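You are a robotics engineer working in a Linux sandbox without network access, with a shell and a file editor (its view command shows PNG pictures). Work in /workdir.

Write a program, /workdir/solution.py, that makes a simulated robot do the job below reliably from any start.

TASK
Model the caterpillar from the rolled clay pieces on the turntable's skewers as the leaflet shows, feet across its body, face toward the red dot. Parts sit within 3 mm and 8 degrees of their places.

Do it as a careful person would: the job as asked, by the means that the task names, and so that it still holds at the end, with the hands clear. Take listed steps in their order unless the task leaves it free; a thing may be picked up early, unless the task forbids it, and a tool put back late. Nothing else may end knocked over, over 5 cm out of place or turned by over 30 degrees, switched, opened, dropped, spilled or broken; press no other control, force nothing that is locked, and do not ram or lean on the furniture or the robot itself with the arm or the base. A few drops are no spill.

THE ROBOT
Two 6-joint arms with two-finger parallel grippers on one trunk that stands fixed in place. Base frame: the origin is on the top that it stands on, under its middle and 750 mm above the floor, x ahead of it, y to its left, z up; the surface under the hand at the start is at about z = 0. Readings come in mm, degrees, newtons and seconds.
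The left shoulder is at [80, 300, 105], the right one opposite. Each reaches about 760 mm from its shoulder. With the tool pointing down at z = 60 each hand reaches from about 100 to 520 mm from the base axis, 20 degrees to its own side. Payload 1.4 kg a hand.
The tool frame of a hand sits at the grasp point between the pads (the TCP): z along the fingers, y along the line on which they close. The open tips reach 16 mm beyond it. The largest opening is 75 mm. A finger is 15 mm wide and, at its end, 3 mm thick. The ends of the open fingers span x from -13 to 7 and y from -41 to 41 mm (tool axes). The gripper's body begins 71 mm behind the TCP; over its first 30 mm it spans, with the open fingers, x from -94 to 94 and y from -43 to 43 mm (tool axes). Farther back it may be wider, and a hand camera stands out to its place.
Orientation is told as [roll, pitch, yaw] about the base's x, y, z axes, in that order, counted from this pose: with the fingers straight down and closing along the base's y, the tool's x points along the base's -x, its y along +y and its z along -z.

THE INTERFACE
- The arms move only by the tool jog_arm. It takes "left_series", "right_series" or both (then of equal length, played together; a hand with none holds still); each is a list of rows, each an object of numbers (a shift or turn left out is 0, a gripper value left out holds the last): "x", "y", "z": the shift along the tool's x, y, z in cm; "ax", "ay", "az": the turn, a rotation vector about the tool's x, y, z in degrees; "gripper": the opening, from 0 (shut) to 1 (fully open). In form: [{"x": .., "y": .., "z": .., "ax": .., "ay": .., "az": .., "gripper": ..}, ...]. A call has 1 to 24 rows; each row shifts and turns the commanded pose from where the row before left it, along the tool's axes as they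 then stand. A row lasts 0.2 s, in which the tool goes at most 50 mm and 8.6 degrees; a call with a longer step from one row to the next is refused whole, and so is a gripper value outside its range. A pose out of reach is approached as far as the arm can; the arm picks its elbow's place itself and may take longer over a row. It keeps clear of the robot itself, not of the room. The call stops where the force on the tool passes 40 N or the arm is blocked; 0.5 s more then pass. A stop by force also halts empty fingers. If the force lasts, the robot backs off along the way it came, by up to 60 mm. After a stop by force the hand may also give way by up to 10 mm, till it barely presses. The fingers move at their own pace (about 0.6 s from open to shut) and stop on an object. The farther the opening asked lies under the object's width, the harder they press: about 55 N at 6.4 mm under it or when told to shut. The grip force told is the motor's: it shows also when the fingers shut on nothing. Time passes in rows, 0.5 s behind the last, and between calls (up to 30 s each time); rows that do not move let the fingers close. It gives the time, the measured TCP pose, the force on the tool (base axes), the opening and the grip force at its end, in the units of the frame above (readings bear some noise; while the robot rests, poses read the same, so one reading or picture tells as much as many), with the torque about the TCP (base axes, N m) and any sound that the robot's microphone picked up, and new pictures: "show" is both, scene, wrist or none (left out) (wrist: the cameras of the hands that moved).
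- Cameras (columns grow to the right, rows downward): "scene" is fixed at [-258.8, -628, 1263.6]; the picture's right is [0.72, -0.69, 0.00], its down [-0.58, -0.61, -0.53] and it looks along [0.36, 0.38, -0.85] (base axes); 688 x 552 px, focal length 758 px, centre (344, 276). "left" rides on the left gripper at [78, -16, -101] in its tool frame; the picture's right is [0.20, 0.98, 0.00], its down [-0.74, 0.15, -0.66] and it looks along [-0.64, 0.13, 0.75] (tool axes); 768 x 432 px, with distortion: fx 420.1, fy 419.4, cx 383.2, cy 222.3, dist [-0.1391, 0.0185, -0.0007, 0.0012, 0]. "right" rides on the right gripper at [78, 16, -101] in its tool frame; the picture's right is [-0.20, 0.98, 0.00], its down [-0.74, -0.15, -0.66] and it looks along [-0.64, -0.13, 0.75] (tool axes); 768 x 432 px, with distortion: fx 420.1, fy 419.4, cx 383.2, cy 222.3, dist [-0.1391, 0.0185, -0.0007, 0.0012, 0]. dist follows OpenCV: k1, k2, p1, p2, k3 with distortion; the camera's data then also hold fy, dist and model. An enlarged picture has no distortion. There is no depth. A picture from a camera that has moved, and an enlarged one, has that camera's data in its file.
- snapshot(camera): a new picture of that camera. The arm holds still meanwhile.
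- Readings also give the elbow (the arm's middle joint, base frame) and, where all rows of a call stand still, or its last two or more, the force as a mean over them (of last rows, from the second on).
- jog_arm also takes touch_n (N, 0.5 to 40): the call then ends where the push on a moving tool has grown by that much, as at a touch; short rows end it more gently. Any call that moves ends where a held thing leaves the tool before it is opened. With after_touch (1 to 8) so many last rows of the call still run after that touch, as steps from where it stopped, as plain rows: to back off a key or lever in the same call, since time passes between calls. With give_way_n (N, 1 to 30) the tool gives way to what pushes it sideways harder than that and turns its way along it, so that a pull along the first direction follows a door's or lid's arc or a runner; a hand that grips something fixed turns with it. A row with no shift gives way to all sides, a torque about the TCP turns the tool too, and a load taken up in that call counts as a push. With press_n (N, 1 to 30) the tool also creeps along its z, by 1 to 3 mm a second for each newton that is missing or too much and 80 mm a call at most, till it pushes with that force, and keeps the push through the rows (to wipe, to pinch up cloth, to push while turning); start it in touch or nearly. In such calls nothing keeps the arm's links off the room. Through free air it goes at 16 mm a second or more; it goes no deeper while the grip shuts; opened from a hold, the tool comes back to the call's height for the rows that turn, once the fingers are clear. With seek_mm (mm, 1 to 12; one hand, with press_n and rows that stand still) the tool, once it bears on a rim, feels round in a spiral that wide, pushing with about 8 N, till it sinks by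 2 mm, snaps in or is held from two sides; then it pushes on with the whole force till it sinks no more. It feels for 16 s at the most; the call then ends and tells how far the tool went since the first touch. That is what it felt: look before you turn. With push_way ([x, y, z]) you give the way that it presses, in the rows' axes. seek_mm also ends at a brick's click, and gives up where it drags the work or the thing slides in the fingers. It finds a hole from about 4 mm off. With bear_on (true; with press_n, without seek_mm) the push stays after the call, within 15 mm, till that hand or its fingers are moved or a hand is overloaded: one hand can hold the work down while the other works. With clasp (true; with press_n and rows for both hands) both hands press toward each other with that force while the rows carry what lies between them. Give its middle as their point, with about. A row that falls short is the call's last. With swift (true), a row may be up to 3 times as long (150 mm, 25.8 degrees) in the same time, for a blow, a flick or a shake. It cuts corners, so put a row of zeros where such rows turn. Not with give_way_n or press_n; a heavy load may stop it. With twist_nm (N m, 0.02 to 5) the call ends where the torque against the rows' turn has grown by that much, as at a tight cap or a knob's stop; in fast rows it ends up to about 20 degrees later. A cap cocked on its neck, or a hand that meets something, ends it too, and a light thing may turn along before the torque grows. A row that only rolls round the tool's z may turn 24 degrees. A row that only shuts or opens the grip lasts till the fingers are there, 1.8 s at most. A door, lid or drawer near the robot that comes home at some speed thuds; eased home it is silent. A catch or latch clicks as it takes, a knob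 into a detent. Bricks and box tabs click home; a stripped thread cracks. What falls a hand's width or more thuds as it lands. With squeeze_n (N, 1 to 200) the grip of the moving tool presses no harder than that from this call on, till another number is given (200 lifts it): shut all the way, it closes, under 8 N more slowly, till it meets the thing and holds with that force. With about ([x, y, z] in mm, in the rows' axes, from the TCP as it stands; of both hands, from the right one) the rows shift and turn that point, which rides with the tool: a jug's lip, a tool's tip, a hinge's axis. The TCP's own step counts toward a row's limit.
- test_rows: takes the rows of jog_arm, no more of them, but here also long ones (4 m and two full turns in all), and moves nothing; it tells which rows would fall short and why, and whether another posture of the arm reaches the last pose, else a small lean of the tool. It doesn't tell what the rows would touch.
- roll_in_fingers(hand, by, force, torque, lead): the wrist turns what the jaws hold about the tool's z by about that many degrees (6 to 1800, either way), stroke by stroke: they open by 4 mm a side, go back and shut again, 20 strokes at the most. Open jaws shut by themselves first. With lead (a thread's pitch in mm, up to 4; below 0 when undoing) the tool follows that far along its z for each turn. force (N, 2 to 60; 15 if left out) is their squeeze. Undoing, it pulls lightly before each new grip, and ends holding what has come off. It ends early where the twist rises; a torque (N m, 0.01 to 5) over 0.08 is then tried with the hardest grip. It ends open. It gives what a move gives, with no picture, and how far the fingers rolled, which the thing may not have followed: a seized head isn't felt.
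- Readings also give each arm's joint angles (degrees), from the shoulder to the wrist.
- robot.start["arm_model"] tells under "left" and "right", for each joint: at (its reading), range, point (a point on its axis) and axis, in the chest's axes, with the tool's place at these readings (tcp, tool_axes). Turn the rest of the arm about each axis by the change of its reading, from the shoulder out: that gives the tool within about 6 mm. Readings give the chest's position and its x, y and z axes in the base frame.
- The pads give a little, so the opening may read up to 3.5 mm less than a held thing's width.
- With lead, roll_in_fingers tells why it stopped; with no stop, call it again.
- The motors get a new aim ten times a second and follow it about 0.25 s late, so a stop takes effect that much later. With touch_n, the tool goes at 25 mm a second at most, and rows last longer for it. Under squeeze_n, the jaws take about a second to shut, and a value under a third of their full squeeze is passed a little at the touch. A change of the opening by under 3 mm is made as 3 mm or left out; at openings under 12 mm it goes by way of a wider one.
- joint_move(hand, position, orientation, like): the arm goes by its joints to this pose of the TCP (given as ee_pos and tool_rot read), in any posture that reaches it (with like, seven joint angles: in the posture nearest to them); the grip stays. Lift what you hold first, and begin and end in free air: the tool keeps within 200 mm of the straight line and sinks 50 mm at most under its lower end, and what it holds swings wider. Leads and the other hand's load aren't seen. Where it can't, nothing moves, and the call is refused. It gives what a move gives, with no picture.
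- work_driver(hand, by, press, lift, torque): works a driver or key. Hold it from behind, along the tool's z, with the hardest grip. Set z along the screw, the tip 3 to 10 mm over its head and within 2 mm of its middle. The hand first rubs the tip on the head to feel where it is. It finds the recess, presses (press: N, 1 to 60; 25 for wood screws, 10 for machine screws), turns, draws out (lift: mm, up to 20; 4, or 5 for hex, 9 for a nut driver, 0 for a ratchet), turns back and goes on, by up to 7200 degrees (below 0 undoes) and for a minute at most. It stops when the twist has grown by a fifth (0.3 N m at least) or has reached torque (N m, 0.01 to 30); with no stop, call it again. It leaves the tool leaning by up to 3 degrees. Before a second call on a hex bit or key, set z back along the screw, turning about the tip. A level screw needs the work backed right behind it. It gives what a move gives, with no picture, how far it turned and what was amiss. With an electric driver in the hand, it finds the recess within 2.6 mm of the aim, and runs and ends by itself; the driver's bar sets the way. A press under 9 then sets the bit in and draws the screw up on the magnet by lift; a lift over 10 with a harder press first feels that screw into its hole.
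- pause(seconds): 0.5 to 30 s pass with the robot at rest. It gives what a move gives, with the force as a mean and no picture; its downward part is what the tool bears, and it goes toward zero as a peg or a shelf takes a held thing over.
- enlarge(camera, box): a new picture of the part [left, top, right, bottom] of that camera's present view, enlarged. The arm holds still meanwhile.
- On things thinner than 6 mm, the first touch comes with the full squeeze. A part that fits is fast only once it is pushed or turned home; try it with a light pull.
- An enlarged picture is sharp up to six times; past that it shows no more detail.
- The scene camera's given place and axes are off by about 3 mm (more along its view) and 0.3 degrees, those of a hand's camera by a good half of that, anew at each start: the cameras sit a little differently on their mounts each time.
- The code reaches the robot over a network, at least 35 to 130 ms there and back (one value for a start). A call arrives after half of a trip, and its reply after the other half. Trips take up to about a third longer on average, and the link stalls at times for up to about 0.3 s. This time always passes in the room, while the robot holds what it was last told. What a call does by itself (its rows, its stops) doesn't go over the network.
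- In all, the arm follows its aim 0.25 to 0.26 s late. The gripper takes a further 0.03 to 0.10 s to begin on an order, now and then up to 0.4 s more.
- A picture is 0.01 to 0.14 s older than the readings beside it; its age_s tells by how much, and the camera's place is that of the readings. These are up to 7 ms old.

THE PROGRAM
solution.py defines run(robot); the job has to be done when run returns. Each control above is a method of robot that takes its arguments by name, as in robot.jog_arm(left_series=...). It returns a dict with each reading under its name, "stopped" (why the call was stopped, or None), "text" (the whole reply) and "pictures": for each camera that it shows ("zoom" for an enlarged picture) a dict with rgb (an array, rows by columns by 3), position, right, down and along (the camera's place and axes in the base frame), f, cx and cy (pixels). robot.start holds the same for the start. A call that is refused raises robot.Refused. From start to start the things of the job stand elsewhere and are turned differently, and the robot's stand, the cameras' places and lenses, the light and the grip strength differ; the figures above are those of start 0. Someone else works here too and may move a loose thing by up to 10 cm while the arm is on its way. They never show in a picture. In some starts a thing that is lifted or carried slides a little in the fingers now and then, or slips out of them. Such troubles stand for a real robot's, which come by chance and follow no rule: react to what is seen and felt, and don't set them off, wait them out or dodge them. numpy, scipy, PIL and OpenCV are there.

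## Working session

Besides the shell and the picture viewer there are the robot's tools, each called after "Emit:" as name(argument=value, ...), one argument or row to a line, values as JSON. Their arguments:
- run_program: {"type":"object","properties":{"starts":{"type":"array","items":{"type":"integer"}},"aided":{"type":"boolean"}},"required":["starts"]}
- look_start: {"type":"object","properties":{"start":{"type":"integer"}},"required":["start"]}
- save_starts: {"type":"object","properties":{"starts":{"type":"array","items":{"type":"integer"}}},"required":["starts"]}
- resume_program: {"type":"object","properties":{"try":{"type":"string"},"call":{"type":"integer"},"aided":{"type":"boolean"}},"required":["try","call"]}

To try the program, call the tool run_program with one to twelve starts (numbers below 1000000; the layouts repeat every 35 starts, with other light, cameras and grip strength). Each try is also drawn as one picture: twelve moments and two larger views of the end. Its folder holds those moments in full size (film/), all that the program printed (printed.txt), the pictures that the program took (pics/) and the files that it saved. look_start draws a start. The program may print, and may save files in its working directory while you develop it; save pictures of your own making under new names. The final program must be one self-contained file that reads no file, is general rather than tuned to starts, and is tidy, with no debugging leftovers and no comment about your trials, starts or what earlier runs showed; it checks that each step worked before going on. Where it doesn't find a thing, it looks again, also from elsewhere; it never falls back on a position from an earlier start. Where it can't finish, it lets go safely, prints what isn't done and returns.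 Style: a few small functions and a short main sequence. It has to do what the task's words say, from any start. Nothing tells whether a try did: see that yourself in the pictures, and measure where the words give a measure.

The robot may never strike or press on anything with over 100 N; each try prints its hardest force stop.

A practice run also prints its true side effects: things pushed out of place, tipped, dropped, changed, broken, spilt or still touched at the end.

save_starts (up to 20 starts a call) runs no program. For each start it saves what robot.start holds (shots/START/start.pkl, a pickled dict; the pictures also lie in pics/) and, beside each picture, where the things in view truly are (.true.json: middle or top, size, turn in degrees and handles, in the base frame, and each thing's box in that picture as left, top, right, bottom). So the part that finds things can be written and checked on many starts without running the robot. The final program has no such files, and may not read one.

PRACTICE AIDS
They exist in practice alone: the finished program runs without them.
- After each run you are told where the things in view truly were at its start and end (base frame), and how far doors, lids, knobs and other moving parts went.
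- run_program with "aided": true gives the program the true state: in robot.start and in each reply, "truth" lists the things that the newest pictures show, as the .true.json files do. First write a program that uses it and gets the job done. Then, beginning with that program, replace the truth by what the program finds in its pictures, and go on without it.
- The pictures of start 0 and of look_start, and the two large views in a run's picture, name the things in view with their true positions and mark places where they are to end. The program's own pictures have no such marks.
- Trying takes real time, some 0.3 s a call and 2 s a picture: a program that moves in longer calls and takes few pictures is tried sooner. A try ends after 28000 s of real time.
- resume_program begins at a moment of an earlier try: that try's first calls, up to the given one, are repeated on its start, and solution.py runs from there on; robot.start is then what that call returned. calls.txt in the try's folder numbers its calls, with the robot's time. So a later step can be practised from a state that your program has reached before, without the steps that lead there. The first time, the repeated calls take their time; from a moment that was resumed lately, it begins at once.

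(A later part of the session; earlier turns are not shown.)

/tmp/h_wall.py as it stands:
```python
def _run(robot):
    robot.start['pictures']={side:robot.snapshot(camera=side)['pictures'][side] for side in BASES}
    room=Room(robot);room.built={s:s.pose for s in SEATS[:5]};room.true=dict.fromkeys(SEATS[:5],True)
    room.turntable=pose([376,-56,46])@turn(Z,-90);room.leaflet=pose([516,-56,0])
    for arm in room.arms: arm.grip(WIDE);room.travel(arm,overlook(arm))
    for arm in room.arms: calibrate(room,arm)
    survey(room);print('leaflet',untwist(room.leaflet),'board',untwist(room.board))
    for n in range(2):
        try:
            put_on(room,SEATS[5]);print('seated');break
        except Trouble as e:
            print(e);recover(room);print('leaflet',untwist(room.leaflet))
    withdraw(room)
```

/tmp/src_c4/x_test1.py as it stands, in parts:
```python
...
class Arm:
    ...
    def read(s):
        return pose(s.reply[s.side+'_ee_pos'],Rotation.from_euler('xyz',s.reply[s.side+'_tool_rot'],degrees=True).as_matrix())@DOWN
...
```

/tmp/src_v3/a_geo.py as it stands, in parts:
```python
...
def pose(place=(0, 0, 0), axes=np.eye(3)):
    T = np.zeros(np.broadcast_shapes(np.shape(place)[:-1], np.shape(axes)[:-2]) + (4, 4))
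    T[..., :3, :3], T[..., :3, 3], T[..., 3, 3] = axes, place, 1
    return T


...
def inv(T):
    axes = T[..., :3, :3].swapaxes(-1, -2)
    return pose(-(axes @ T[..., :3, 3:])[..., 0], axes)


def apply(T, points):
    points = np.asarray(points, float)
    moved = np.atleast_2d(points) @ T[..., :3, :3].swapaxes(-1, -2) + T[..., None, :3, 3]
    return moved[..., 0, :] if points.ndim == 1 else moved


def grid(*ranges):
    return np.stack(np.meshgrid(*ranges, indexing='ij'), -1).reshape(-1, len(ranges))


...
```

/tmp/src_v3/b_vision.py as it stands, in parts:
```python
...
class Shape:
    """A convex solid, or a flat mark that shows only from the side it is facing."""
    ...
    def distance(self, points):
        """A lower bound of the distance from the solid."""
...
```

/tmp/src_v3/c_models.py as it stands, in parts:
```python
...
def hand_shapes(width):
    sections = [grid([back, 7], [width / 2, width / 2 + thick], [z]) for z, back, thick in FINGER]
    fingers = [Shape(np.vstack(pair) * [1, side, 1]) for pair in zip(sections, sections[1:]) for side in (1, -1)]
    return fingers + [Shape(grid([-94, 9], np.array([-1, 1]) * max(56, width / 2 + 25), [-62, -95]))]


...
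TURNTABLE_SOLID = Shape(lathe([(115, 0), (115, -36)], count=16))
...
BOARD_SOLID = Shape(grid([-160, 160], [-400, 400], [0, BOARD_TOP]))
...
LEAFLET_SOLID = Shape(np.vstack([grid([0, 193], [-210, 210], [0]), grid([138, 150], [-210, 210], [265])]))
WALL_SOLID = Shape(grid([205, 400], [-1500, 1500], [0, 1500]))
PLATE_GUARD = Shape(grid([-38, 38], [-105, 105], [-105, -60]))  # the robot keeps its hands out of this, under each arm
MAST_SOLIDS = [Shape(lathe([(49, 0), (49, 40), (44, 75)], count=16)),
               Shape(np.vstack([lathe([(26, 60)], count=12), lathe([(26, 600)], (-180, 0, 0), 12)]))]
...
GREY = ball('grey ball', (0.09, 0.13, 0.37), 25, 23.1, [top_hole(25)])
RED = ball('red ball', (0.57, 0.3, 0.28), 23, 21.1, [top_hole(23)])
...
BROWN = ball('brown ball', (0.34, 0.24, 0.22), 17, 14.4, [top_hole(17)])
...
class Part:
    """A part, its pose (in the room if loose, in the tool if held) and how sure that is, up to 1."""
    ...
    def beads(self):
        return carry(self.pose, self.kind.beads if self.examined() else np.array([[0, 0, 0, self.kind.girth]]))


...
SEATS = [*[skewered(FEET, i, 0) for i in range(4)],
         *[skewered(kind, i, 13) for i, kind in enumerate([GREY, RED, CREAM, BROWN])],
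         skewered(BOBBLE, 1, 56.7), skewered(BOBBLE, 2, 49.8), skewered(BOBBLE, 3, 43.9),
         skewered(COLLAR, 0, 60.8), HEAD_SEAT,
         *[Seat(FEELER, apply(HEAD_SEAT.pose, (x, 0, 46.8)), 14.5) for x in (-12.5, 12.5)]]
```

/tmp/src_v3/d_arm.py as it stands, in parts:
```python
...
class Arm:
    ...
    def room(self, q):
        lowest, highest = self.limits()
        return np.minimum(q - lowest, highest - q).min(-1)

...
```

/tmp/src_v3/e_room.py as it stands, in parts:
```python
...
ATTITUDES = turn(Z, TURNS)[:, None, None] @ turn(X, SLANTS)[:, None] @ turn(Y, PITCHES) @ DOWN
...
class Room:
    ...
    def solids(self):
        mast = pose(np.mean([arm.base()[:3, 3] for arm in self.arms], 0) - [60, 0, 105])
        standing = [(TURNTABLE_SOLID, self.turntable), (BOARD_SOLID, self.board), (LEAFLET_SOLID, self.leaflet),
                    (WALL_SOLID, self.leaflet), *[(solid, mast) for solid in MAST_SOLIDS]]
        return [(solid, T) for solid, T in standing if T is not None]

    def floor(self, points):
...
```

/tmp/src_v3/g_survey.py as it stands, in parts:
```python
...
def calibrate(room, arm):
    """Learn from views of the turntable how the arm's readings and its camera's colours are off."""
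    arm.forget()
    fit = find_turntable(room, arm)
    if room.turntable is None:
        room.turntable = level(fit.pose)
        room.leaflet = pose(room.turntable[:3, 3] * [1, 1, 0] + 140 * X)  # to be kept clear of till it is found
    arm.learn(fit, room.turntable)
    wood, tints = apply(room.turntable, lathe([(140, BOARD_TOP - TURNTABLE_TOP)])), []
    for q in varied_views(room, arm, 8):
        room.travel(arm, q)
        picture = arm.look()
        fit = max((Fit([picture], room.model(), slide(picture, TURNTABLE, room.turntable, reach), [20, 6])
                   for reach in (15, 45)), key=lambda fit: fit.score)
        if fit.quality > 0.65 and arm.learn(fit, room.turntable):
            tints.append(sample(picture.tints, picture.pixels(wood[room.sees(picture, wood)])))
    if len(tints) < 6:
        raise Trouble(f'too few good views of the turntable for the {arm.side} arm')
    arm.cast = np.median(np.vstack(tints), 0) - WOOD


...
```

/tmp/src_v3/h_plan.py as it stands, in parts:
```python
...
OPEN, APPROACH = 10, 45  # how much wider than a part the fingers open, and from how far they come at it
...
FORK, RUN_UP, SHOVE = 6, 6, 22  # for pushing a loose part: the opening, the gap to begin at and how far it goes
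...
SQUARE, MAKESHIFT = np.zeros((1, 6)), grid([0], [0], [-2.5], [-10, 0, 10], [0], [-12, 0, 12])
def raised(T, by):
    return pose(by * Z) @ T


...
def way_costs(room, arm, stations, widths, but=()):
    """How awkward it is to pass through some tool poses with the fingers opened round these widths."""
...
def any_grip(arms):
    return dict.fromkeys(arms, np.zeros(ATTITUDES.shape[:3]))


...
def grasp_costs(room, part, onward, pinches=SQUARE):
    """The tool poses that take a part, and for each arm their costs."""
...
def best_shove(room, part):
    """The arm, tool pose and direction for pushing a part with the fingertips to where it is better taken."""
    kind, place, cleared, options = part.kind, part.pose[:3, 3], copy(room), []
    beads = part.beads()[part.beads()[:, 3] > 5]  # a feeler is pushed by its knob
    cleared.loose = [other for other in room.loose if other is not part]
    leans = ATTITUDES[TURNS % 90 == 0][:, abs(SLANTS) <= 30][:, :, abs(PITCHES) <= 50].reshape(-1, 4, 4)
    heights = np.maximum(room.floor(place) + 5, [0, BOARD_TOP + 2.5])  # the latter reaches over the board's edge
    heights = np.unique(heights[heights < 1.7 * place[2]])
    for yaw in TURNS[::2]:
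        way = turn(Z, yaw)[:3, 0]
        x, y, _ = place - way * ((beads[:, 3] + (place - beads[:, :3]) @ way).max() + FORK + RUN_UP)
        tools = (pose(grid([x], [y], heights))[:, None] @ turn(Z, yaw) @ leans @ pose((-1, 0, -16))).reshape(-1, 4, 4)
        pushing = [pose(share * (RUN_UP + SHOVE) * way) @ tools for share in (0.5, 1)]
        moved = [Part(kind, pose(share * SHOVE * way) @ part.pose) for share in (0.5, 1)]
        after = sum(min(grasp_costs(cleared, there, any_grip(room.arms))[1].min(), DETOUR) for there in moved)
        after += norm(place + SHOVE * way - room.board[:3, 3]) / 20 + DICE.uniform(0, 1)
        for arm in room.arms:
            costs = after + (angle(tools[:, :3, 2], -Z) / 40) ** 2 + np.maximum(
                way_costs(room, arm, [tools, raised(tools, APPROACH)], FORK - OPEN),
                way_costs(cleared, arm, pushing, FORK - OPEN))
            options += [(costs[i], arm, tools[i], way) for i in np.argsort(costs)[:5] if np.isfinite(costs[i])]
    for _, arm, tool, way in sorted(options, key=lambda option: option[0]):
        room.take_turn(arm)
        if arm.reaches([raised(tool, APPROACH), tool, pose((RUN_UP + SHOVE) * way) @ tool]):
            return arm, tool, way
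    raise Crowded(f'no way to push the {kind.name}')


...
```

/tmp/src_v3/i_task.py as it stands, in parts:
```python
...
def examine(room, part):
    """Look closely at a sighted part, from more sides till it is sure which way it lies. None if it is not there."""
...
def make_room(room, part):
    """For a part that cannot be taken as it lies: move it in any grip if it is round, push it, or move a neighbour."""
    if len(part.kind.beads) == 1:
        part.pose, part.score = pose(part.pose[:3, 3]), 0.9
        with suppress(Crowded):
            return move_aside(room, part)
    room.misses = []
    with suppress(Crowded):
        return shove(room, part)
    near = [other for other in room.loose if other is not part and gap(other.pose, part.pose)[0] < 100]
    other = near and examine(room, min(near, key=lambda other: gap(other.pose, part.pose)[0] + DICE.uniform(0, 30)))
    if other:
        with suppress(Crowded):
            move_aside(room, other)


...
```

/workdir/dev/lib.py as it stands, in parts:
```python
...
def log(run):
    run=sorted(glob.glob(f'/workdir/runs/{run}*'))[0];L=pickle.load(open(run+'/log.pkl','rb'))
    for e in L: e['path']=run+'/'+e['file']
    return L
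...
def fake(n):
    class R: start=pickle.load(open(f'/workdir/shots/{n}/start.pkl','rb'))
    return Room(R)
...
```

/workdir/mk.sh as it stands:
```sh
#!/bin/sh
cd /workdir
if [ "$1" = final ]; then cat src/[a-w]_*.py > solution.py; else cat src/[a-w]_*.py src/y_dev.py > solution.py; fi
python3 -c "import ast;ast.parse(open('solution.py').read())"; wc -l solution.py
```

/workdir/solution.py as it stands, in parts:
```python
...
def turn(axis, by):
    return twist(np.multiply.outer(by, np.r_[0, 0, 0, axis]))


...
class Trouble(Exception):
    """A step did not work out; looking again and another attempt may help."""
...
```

View /workdir/viz/m.png

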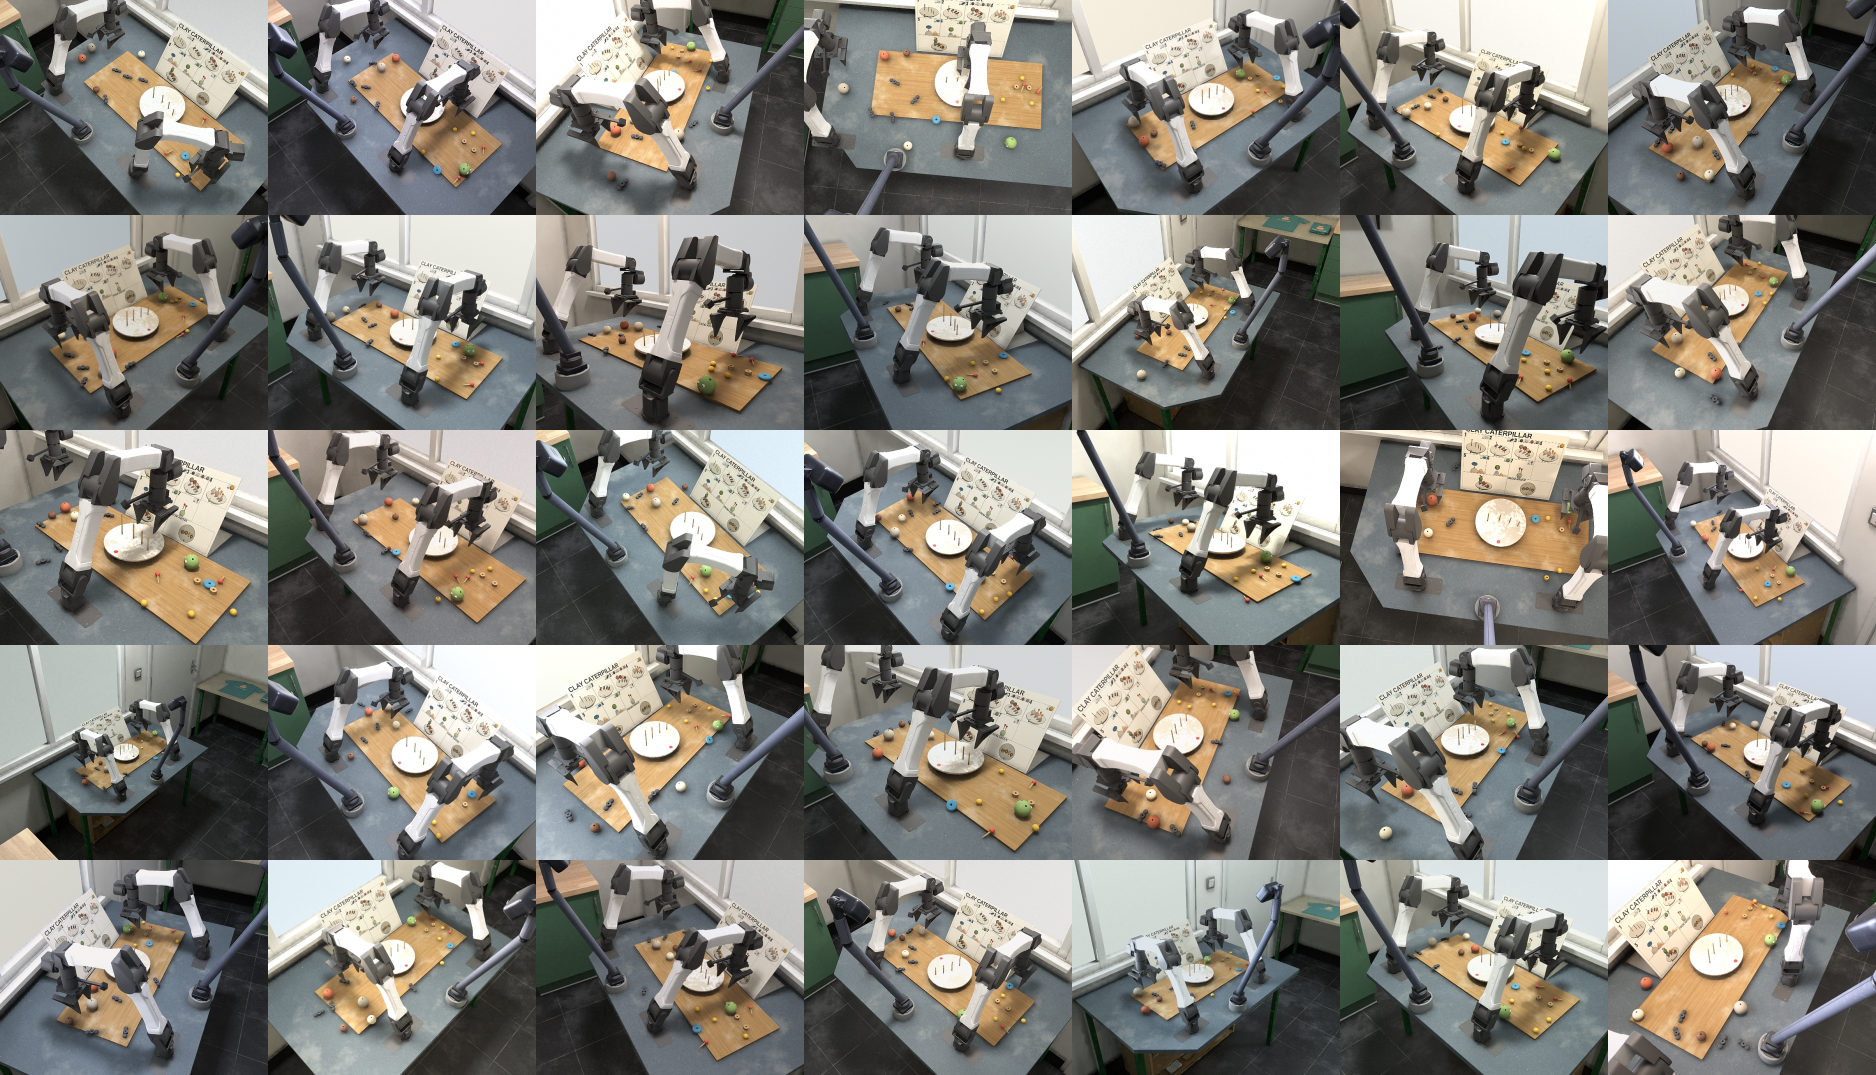

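```bash
cd /workdir; python3 - <<'E'
import re
s=open('src/c_models.py').read()
s=s.replace("WALL_SOLID = Shape(grid([205, 400], [-1500, 1500], [0, 1500]))\n","WALL_SOLIDS = [Shape(grid([front, 600], [-1500, 1500], heights))  # behind the board: the wall and the window's sill\n               for front, heights in [(388, [0, 1500]), (350, [75, 105])]]\n")
open('src/c_models.py','w').write(s)
s=open('src/e_room.py').read()
s=s.replace("""        standing = [(TURNTABLE_SOLID, self.turntable), (BOARD_SOLID, self.board), (LEAFLET_SOLID, self.leaflet),
                    (WALL_SOLID, self.leaflet), *[(solid, mast) for solid in MAST_SOLIDS]]
        return [(solid, T) for solid, T in standing if T is not None]
""","""        standing = [([TURNTABLE_SOLID], self.turntable), ([BOARD_SOLID, *WALL_SOLIDS], self.board),
                    ([LEAFLET_SOLID], self.leaflet), (MAST_SOLIDS, mast)]
        return [(solid, T) for solids, T in standing if T is not None for solid in solids]
""")
open('src/e_room.py','w').write(s)
E
grep -n "\.board\|WALL" src/[a-w]*.py; sed -n 1,72p src/g_survey.py; sed -n 183,189p src/g_survey.py
cat > /tmp/wall.py <<'E'
exec(open('/workdir/dev/lib.py').read())
e=log('062')[37];room=fake(23);room.turntable,room.board,room.leaflet=e['turntable'],e['board'],e['leaflet'];room.built={s:s.pose for s in SEATS[:5]}
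for a,er in zip(room.arms,e['errors']): a.errors=er;a.reaches=lambda t:True
room.take_turn=lambda arm:None;room.busy=room.arms[0]
def att(T): return f'z {T[:3,2]} x {T[:3,0]}'
for kind in (RED,BROWN):
  for x,y in [(680,300),(700,300),(712,300),(727,280),(712,200),(727,-350),(712,450)]:
    part=Part(kind,pose([x,y,kind.beads[0,3]]),.9);room.loose=[part];t=time.time()
    c=[grasp_costs(room,part,any_grip(room.arms),p)[1].min() for p in (SQUARE,MAKESHIFT)]
    try: a,T,w=best_shove(room,part);s=f'{a.side} {att(T)} way {w}'
    except Crowded: s='none'
    print(kind.name,x,y,np.array(c),s,f'{time.time()-t:.1f}s')
E
python3 /tmp/wall.py
```

```text
src/c_models.py:52:WALL_SOLIDS = [Shape(grid([front, 600], [-1500, 1500], heights))  # behind the board: the wall and the window's sill
src/e_room.py:38:        self.turntable = self.board = self.leaflet = self.busy = None
src/e_room.py:47:        standing = [([TURNTABLE_SOLID], self.turntable), ([BOARD_SOLID, *WALL_SOLIDS], self.board),
src/e_room.py:52:        on_board = (abs(apply(inv(self.board), points)[..., :2]) < [160, 400]).all(-1)
src/e_room.py:68:        beads += [carry(T, b) for T, b in [(self.board, HOLDER_BEADS), (self.turntable, SKEWER_BEADS)] if T is not None]
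src/g_survey.py:160:    room.board = Fit(pictures, BOARD, board, flat, (12, 8, 6, 4)).pose
src/g_survey.py:162:    leaflet = locate(pictures, LEAFLET[0], whiteness, [room.board[0, 3] + 220, y, 0, 0], [80, 150, 0, 15])
src/h_plan.py:138:    spots = apply(room.board, grid(np.arange(-115, 116, 10), np.arange(-350, 351, 10), [BOARD_TOP]))
src/h_plan.py:176:        after += norm(place + SHOVE * way - room.board[:3, 3]) / 20 + DICE.uniform(0, 1)


# ---------------------------------------------------------------- surveying the table

def whiteness(picture):
    return cv2.GaussianBlur(np.float32(picture.rgb.min(-1)) / 255, (0, 0), 2)


def woodiness(picture):
    return np.float32(np.exp(-(norm(picture.tints - WOOD) / 0.25) ** 2))


def locate(pictures, face, shade, middle, spread):
    """The level pose (x, y, z, yaw), within a spread round a middle, where a flat face most stands out by its shade."""
    corners = face.points[cv2.convexHull(np.float32(face.points[:, :2]), returnPoints=False)[:, 0]]
    rim = np.linspace(corners, np.roll(corners, 1, 0), 8, False).swapaxes(0, 1).reshape(-1, 3)
    rim, centre = rim[::len(rim) // 32], corners.mean(0)
    pairs = np.vstack([centre + (rim - centre) * (1 + side * band) for side in (-1, 1) for band in (0.03, 0.1, 0.25)])
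    shades = []
    for picture in pictures:
        height, width = picture.rgb.shape[:2]
        rays = picture.rays(grid(np.arange(0, height, 4), np.arange(0, width, 4))[:, ::-1])
        shown = np.uint8(picture.shows(picture.pose[:3, 3] + 250 * rays)).reshape(-1, (width + 3) // 4)
        shades.append(np.where(cv2.resize(cv2.erode(shown, None), (width, height)), shade(picture), np.nan))
    bounds = np.subtract(middle, spread), np.add(middle, spread)
    tried = DICE.uniform(*bounds, (2500, 4))
    for step in (30, 15, 8, 4, 2, 0):
        poses = pose(tried[:, :3]) @ turn(Z, tried[:, 3])
        seen = [sample(image, picture.pixels(apply(poses, pairs))) for picture, image in zip(pictures, shades)]
        order = np.argsort(-np.nansum(np.subtract(*np.split(np.array(seen), 2, -1)), (0, 2)))
        tried = DICE.normal(np.repeat(tried[order[:10]], 30, 0), step * np.array([1, 1, 0, 0.25])).clip(*bounds)
    return poses[order[0]]


def spot_turntable(room, picture):
    disc = locate([picture], TURNTABLE[0], whiteness, [375, -50, TURNTABLE_TOP, 0], [225, 450, 0, 0])
    disc = Fit([picture], TURNTABLE[:1], disc, [20, 4], (20, 12, 8, 5)).pose
    turned, dot = disc @ turn(Z, np.arange(0, 360, 3)), (TURNTABLE[1].points[::8] + 2 * DOT) / 3
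    redness = sample(picture.lab, picture.pixels(apply(turned, dot)))[..., 1].mean(1)
    return Fit([picture], room.model(), turned[redness.argmax()], [20, 6])


def find_turntable(room, arm):
    for yaw in (-35, -15, -55, 5, -75, 25):
        room.travel(arm, overlook(arm, yaw))
        fit = spot_turntable(room, arm.look())
        if fit.quality > 0.65 and fit.hits.sum() > 150 and fit.hits[fit.numbers == 1].sum() > 7:
            return fit
    raise Trouble(f'the {arm.side} camera finds no turntable')


def level(T):
    return pose([T[0, 3], T[1, 3], TURNTABLE_TOP]) @ turn(Z, np.degrees(np.arctan2(T[1, 0], T[0, 0])))


def varied_views(room, arm, count):
    """Postures that differ widely and show the turntable, in an order that keeps the way short."""
    options = [room.viewpoints(arm, apply(room.turntable, 20 * Z), distance) for distance in (270, 340, 410)]
    postures, costs = map(np.concatenate, zip(*options))
    postures, costs = postures[costs < costs.min() + 7], costs[costs < costs.min() + 7]
    chosen = [arm.joints()]
    for _ in range(count):
        novelty = np.min([norm((postures - q) * [1, 1, 1, 1.5, 1.2, 0.6]) for q in chosen], 0)
        chosen.append(postures[np.argmax(novelty - 4 * costs)])
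    del chosen[0]
    while chosen:
        yield chosen.pop(np.argmin([abs(q - arm.joints()).max() for q in chosen]))


def calibrate(room, arm):
    """Learn from views of the turntable how the arm's readings and its camera's colours are off."""
    arm.forget()
def search(room):
    """Look closely at the next of the places that have not been seen well."""
    nearby = norm(room.unseen[:, None] - room.unseen) < 100
    point = room.unseen[np.argmax(nearby.sum(1) - norm(room.unseen - room.turntable[:3, 3]) / 15)]
    room.unseen = room.unseen[norm(room.unseen - point) > 50]
    with suppress(OutOfReach):
        notice(room, room.view(point, (300, 400)).look())
red ball 680 300 [0.   3.75] left z [ 0.46 -0.31 -0.83] x [ 0.31 -0.82  0.48] way [ 0.5  -0.87  0.  ] 4.0s
red ball 700 300 [inf inf] left z [ 0.58 -0.06 -0.81] x [ 0.32 -0.9   0.3 ] way [ 0.5  -0.87  0.  ] 3.5s
red ball 712 300 [inf inf] left z [ 0.58 -0.06 -0.81] x [ 0.32 -0.9   0.3 ] way [ 0.5  -0.87  0.  ] 2.9s
red ball 727 280 [inf inf] left z [ 0.63  0.22 -0.75] x [0.22 0.87 0.43] way [ 0.87 -0.5   0.  ] 2.5s
red ball 712 200 [inf inf] left z [ 0.65 -0.37 -0.66] x [-0.1   0.82 -0.56] way [ 0.5  -0.87  0.  ] 2.8s
red ball 727 -350 [inf inf] none 2.3s
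red ball 712 450 [inf inf] left z [ 0.75  0.01 -0.66] x [-0.5   0.66 -0.56] way [ 0.87 -0.5   0.  ] 2.6s
brown ball 680 300 [0.27 3.75] left z [ 0.46 -0.31 -0.83] x [ 0.31 -0.82  0.48] way [ 0.5  -0.87  0.  ] 3.0s
brown ball 700 300 [inf inf] left z [ 0.58 -0.06 -0.81] x [ 0.32 -0.9   0.3 ] way [ 0.5  -0.87  0.  ] 2.3s
brown ball 712 300 [inf inf] left z [ 0.58 -0.06 -0.81] x [ 0.32 -0.9   0.3 ] way [ 0.5  -0.87  0.  ] 2.0s
brown ball 727 280 [inf inf] left z [ 0.63  0.22 -0.75] x [0.22 0.87 0.43] way [ 0.87 -0.5   0.  ] 1.7s
brown ball 712 200 [inf inf] left z [ 0.65 -0.37 -0.66] x [-0.1   0.82 -0.56] way [ 0.5  -0.87  0.  ] 2.0s
brown ball 727 -350 [inf inf] none 1.7s
brown ball 712 450 [inf inf] left z [ 0.65  0.37 -0.66] x [-0.1  -0.82 -0.56] way [0.5  0.87 0.  ] 1.8s
```

```bash
cd /workdir; cat > /tmp/wall2.py <<'E'
exec(open('/tmp/wall.py').read().split('for kind in')[0])
A=ATTITUDES.reshape(-1,4,4);A=A[A[:,2,2]<-.1]
for kind in (GREY,RED,BROWN):
  r=kind.beads[0,3]
  for x,y in [(700,300),(712,300),(748-r,280),(712,200),(748-r,-370),(712,450)]:
    part=Part(kind,pose([x,y,r]),.9);room.loose=[];out=[]
    for over in (0,5,10,15):
        best=(np.inf,)
        for arm in room.arms:
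            tip=np.array([x+over,y,r+np.sqrt(r*r-over**2)+1])
            T=pose(tip)@A@pose((-1,0,-16))
            d=np.min([s.distance(apply(inv(T),part.pose[:3,3])) for s in hand_shapes(FORK)],0)-r
            T=raised(T,0)[d>-6]
            c=way_costs(room,arm,[T,raised(T,5),pose(-30*X)@T],FORK-OPEN)
            if c.min()<best[0]: best=(c.min(),arm.side[0],T[c.argmin()][:3,2].round(1),np.isfinite(c).sum())
        out.append(best)
    print(kind.name,x,y,*[f'| {o[0]:.1f} '+' '.join(map(str,o[1:])) for o in out])
E
python3 /tmp/wall2.py
```

```text
grey ball 700 300 | 0.0 l [ 0.8 -0.2 -0.6] 125 | 0.8 l [ 0.9  0.  -0.5] 17 | 0.0 l [ 0.7 -0.3 -0.7] 14 | 0.0 l [ 0.7 -0.3 -0.6] 13
grey ball 712 300 | 5.7 l [ 0.7  0.2 -0.7] 6 | inf  | inf  | inf 
grey ball 723.0 280 | inf  | inf  | inf  | inf 
grey ball 712 200 | 5.8 l [ 0.7 -0.3 -0.7] 1 | inf  | inf  | inf 
grey ball 723.0 -370 | inf  | inf  | inf  | inf 
grey ball 712 450 | 4.4 l [ 0.7  0.2 -0.7] 9 | inf  | inf  | inf 
red ball 700 300 | 0.0 l [ 0.8 -0.2 -0.6] 116 | 0.5 l [ 0.6 -0.1 -0.8] 15 | 0.0 l [ 0.6  0.5 -0.6] 24 | 0.0 l [ 0.7  0.3 -0.7] 25
red ball 712 300 | 0.2 l [ 0.7 -0.  -0.7] 28 | inf  | inf  | inf 
red ball 725.0 280 | inf  | inf  | inf  | inf 
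red ball 712 200 | 0.9 l [ 0.7 -0.3 -0.7] 3 | inf  | inf  | inf 
red ball 725.0 -370 | inf  | inf  | inf  | inf 
red ball 712 450 | 0.1 l [ 0.7 -0.  -0.7] 23 | inf  | inf  | inf 
brown ball 700 300 | 0.0 l [ 0.8 -0.2 -0.6] 132 | 0.5 l [ 0.6 -0.1 -0.8] 23 | 0.0 l [ 0.6  0.6 -0.5] 37 | inf 
brown ball 712 300 | 0.0 l [ 0.8  0.1 -0.6] 59 | inf  | 0.0 l [ 0.7  0.2 -0.7] 23 | inf 
brown ball 731.0 280 | inf  | inf  | inf  | inf 
brown ball 712 200 | 0.0 l [ 0.7 -0.3 -0.6] 13 | inf  | 0.0 l [ 0.7 -0.3 -0.6] 6 | inf 
brown ball 731.0 -370 | inf  | inf  | inf  | inf 
brown ball 712 450 | 0.0 l [ 0.8  0.1 -0.6] 49 | 7.1 l [ 0.6  0.1 -0.8] 1 | 0.0 l [ 0.7  0.3 -0.6] 21 | inf 
```

```bash
cd /workdir; python3 - <<'E'
def sub(f,a,b):
    s=open(f).read();assert s.count(a)==1,(f,a);open(f,'w').write(s.replace(a,b))
sub('src/c_models.py',"""WALL_SOLIDS = [Shape(grid([front, 600], [-1500, 1500], heights))  # behind the board: the wall and the window's sill
               for front, heights in [(388, [0, 1500]), (350, [75, 105])]]
""","""WALL, SILL = 375, 350  # how far behind the board's middle the wall and the window's sill begin
WALL_SOLIDS = [Shape(grid([WALL, 600], [-1500, 1500], [0, 1500])), Shape(grid([SILL, 600], [-1500, 1500], [75, 105]))]
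""")
sub('src/g_survey.py',"""        room.leaflet = pose(room.turntable[:3, 3] * [1, 1, 0] + 140 * X)  # to be kept clear of till it is found
""","""        under = room.turntable[:3, 3] * [1, 1, 0]
        room.board, room.leaflet = pose(under - 30 * X), pose(under + 140 * X)  # kept clear of till they are found
""")
sub('src/h_plan.py',"""        way = turn(Z, yaw)[:3, 0]
        x, y, _ =""","""        way = turn(Z, yaw)[:3, 0]
        if apply(inv(room.board), place + SHOVE * way)[0] > SILL - 20:  # under the sill no hand could take it
            continue
        x, y, _ =""")
sub('src/i_task.py',"""    other = near and examine(room, min(near,""","""    if not near:
        raise Trouble(f'no hand can get at the {part.kind.name}')
    other = examine(room, min(near,""")
E
sed -i 's/room.leaflet=pose(\[516,-56,0\])/room.leaflet=pose([516,-56,0]);room.board=pose([346,-56,0])/; s/room.turntable=pose(\[376,-56,46\])@turn(Z,-90);/room.turntable=pose([376,-56,46])@turn(Z,-90);/' /tmp/h_wall.py; sed -i 's/    withdraw(room)/    withdraw(room);report(room)/' /tmp/h_wall.py; cat /tmp/h_wall.py; python3 /tmp/wall.py | head -7; ./mk.sh; cat /tmp/h_wall.py >> solution.py; awk 'length>120' src/[a-w]*.py
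```

```text
def _run(robot):
    robot.start['pictures']={side:robot.snapshot(camera=side)['pictures'][side] for side in BASES}
    room=Room(robot);room.built={s:s.pose for s in SEATS[:5]};room.true=dict.fromkeys(SEATS[:5],True)
    room.turntable=pose([376,-56,46])@turn(Z,-90);room.leaflet=pose([516,-56,0]);room.board=pose([346,-56,0])
    for arm in room.arms: arm.grip(WIDE);room.travel(arm,overlook(arm))
    for arm in room.arms: calibrate(room,arm)
    survey(room);print('leaflet',untwist(room.leaflet),'board',untwist(room.board))
    for n in range(2):
        try:
            put_on(room,SEATS[5]);print('seated');break
        except Trouble as e:
            print(e);recover(room);print('leaflet',untwist(room.leaflet))
    withdraw(room);report(room)
red ball 680 300 [0.   3.75] left z [ 0.5  -0.   -0.87] x [-0. -1. -0.] way [-0. -1.  0.] 3.1s
red ball 700 300 [inf inf] none 1.6s
red ball 712 300 [inf inf] none 0.8s
red ball 727 280 [inf inf] none 0.7s
red ball 712 200 [inf inf] none 0.8s
red ball 727 -350 [inf inf] none 0.7s
red ball 712 450 [inf inf] none 0.7s
1849 solution.py
```

Emit:
resume_program(
  try="061_start268",
  call=412,
  aided=true,
)

```text
start 268: the program ran to its end; ended at 895 s after 143 calls; force stops 0; side effects: none; picture: runs/063_start268/film.png
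truly, at the start (base frame, mm): modelling turntable middle [376.0, -56.0, 74.0], turned -90.0 degrees; grey clay ball middle [137.0, 282.0, 25.0], turned 51.0 degrees; pair of clay feet middle [409.0, 196.0, 17.0], turned 51.0 degrees; red clay ball middle [541.0, 237.0, 22.0], turned -27.0 degrees; yellow clay bobble middle [348.0, -259.0, 19.0], turned -135.0 degrees; pair of clay feet middle [387.0, 411.0, 7.0], turned 72.0 degrees; cream clay ball middle [139.0, 65.0, 19.0], turned 11.0 degrees; yellow clay bobble middle [313.0, -417.0, 19.0], turned -122.0 degrees; pair of clay feet middle [301.0, 293.0, 17.0], turned 14.0 degrees; brown clay ball middle [270.0, 384.0, 15.0], turned -11.0 degrees; yellow clay bobble middle [487.0, -299.0, 19.0], turned 126.0 degrees; blue clay collar middle [191.0, -224.0, 14.0], turned -19.0 degrees; green clay head middle [204.0, -315.0, 35.0], turned 180.0 degrees; red clay feeler middle [215.0, -422.0, 16.0], turned 105.0 degrees; red clay feeler middle [280.0, -251.0, 16.0], turned -133.0 degrees; caterpillar ware board middle [356.0, -56.0, 12.0], turned -90.0 degrees
truly, at the end (base frame, mm): modelling turntable middle [376.0, -56.0, 74.0], turned -90.0 degrees; pair of clay feet middle [377.0, -93.0, 53.0], turned 91.0 degrees; grey clay ball middle [372.0, 2.0, 83.0], turned -84.0 degrees; pair of clay feet middle [382.0, -48.0, 53.0], turned 91.0 degrees; red clay ball middle [712.0, 299.0, 23.0], turned 123.0 degrees; yellow clay bobble middle [348.0, -259.0, 19.0], turned -135.0 degrees; pair of clay feet middle [368.0, -131.0, 53.0], turned 89.0 degrees; cream clay ball middle [139.0, 65.0, 19.0], turned 11.0 degrees; yellow clay bobble middle [313.0, -417.0, 19.0], turned -122.0 degrees; pair of clay feet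 middle [373.0, 2.0, 53.0], turned 92.0 degrees; brown clay ball middle [270.0, 384.0, 15.0], turned -11.0 degrees; yellow clay bobble middle [487.0, -299.0, 19.0], turned 126.0 degrees; blue clay collar middle [191.0, -224.0, 13.0], turned -19.0 degrees; green clay head middle [204.0, -315.0, 35.0], turned 180.0 degrees; red clay feeler middle [215.0, -422.0, 16.0], turned 105.0 degrees; red clay feeler middle [280.0, -251.0, 16.0], turned -133.0 degrees
leaflet [531.3 -87.9   0.   -0.    0.   -1.7] board [355.5 -55.4  -0.   -0.    0.   -0.2]
no hand can get at the red ball
leaflet [531.7 -87.3   0.   -0.    0.   -1.7]
no hand can get at the red ball
leaflet [531.4 -86.6   0.   -0.    0.   -1.8]
Not done. Missing: ['red ball', 'cream ball', 'brown ball', 'bobble', 'bobble', 'bobble', 'collar', 'head', 'feeler', 'feeler']. Not seen to sit true: [].
built 5 t 894.5 calls 143 pics 63
```

```bash
cd /workdir; ./mk.sh final; awk 'length>120' solution.py | wc -l; cp solution.py final_v4.py; rm -rf /tmp/src_v4; cp -r src /tmp/src_v4; md5sum solution.py; diff final_v3.py final_v4.py; python3 -m pyflakes solution.py 2>&1 | head
```

```text
1742 solution.py
0
fedb72c728f64ee1745f708953117f72  solution.py
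347c347,348
< WALL_SOLID = Shape(grid([205, 400], [-1500, 1500], [0, 1500]))
---
> WALL, SILL = 375, 350  # how far behind the board's middle the wall and the window's sill begin
> WALL_SOLIDS = [Shape(grid([WALL, 600], [-1500, 1500], [0, 1500])), Shape(grid([SILL, 600], [-1500, 1500], [75, 105]))]
680,682c681,683
<         standing = [(TURNTABLE_SOLID, self.turntable), (BOARD_SOLID, self.board), (LEAFLET_SOLID, self.leaflet),
<                     (WALL_SOLID, self.leaflet), *[(solid, mast) for solid in MAST_SOLIDS]]
<         return [(solid, T) for solid, T in standing if T is not None]
---
>         standing = [([TURNTABLE_SOLID], self.turntable), ([BOARD_SOLID, *WALL_SOLIDS], self.board),
>                     ([LEAFLET_SOLID], self.leaflet), (MAST_SOLIDS, mast)]
>         return [(solid, T) for solids, T in standing if T is not None for solid in solids]
988c989,990
<         room.leaflet = pose(room.turntable[:3, 3] * [1, 1, 0] + 140 * X)  # to be kept clear of till it is found
---
>         under = room.turntable[:3, 3] * [1, 1, 0]
>         room.board, room.leaflet = pose(under - 30 * X), pose(under + 140 * X)  # kept clear of till they are found
1271a1274,1275
>         if apply(inv(room.board), place + SHOVE * way)[0] > SILL - 20:  # under the sill no hand could take it
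>             continue
1489c1493,1495
<     other = near and examine(room, min(near, key=lambda other: gap(other.pose, part.pose)[0] + DICE.uniform(0, 30)))
---
>     if not near:
>         raise Trouble(f'no hand can get at the {part.kind.name}')
>     other = examine(room, min(near, key=lambda other: gap(other.pose, part.pose)[0] + DICE.uniform(0, 30)))
python3.13: No module named pyflakes
```

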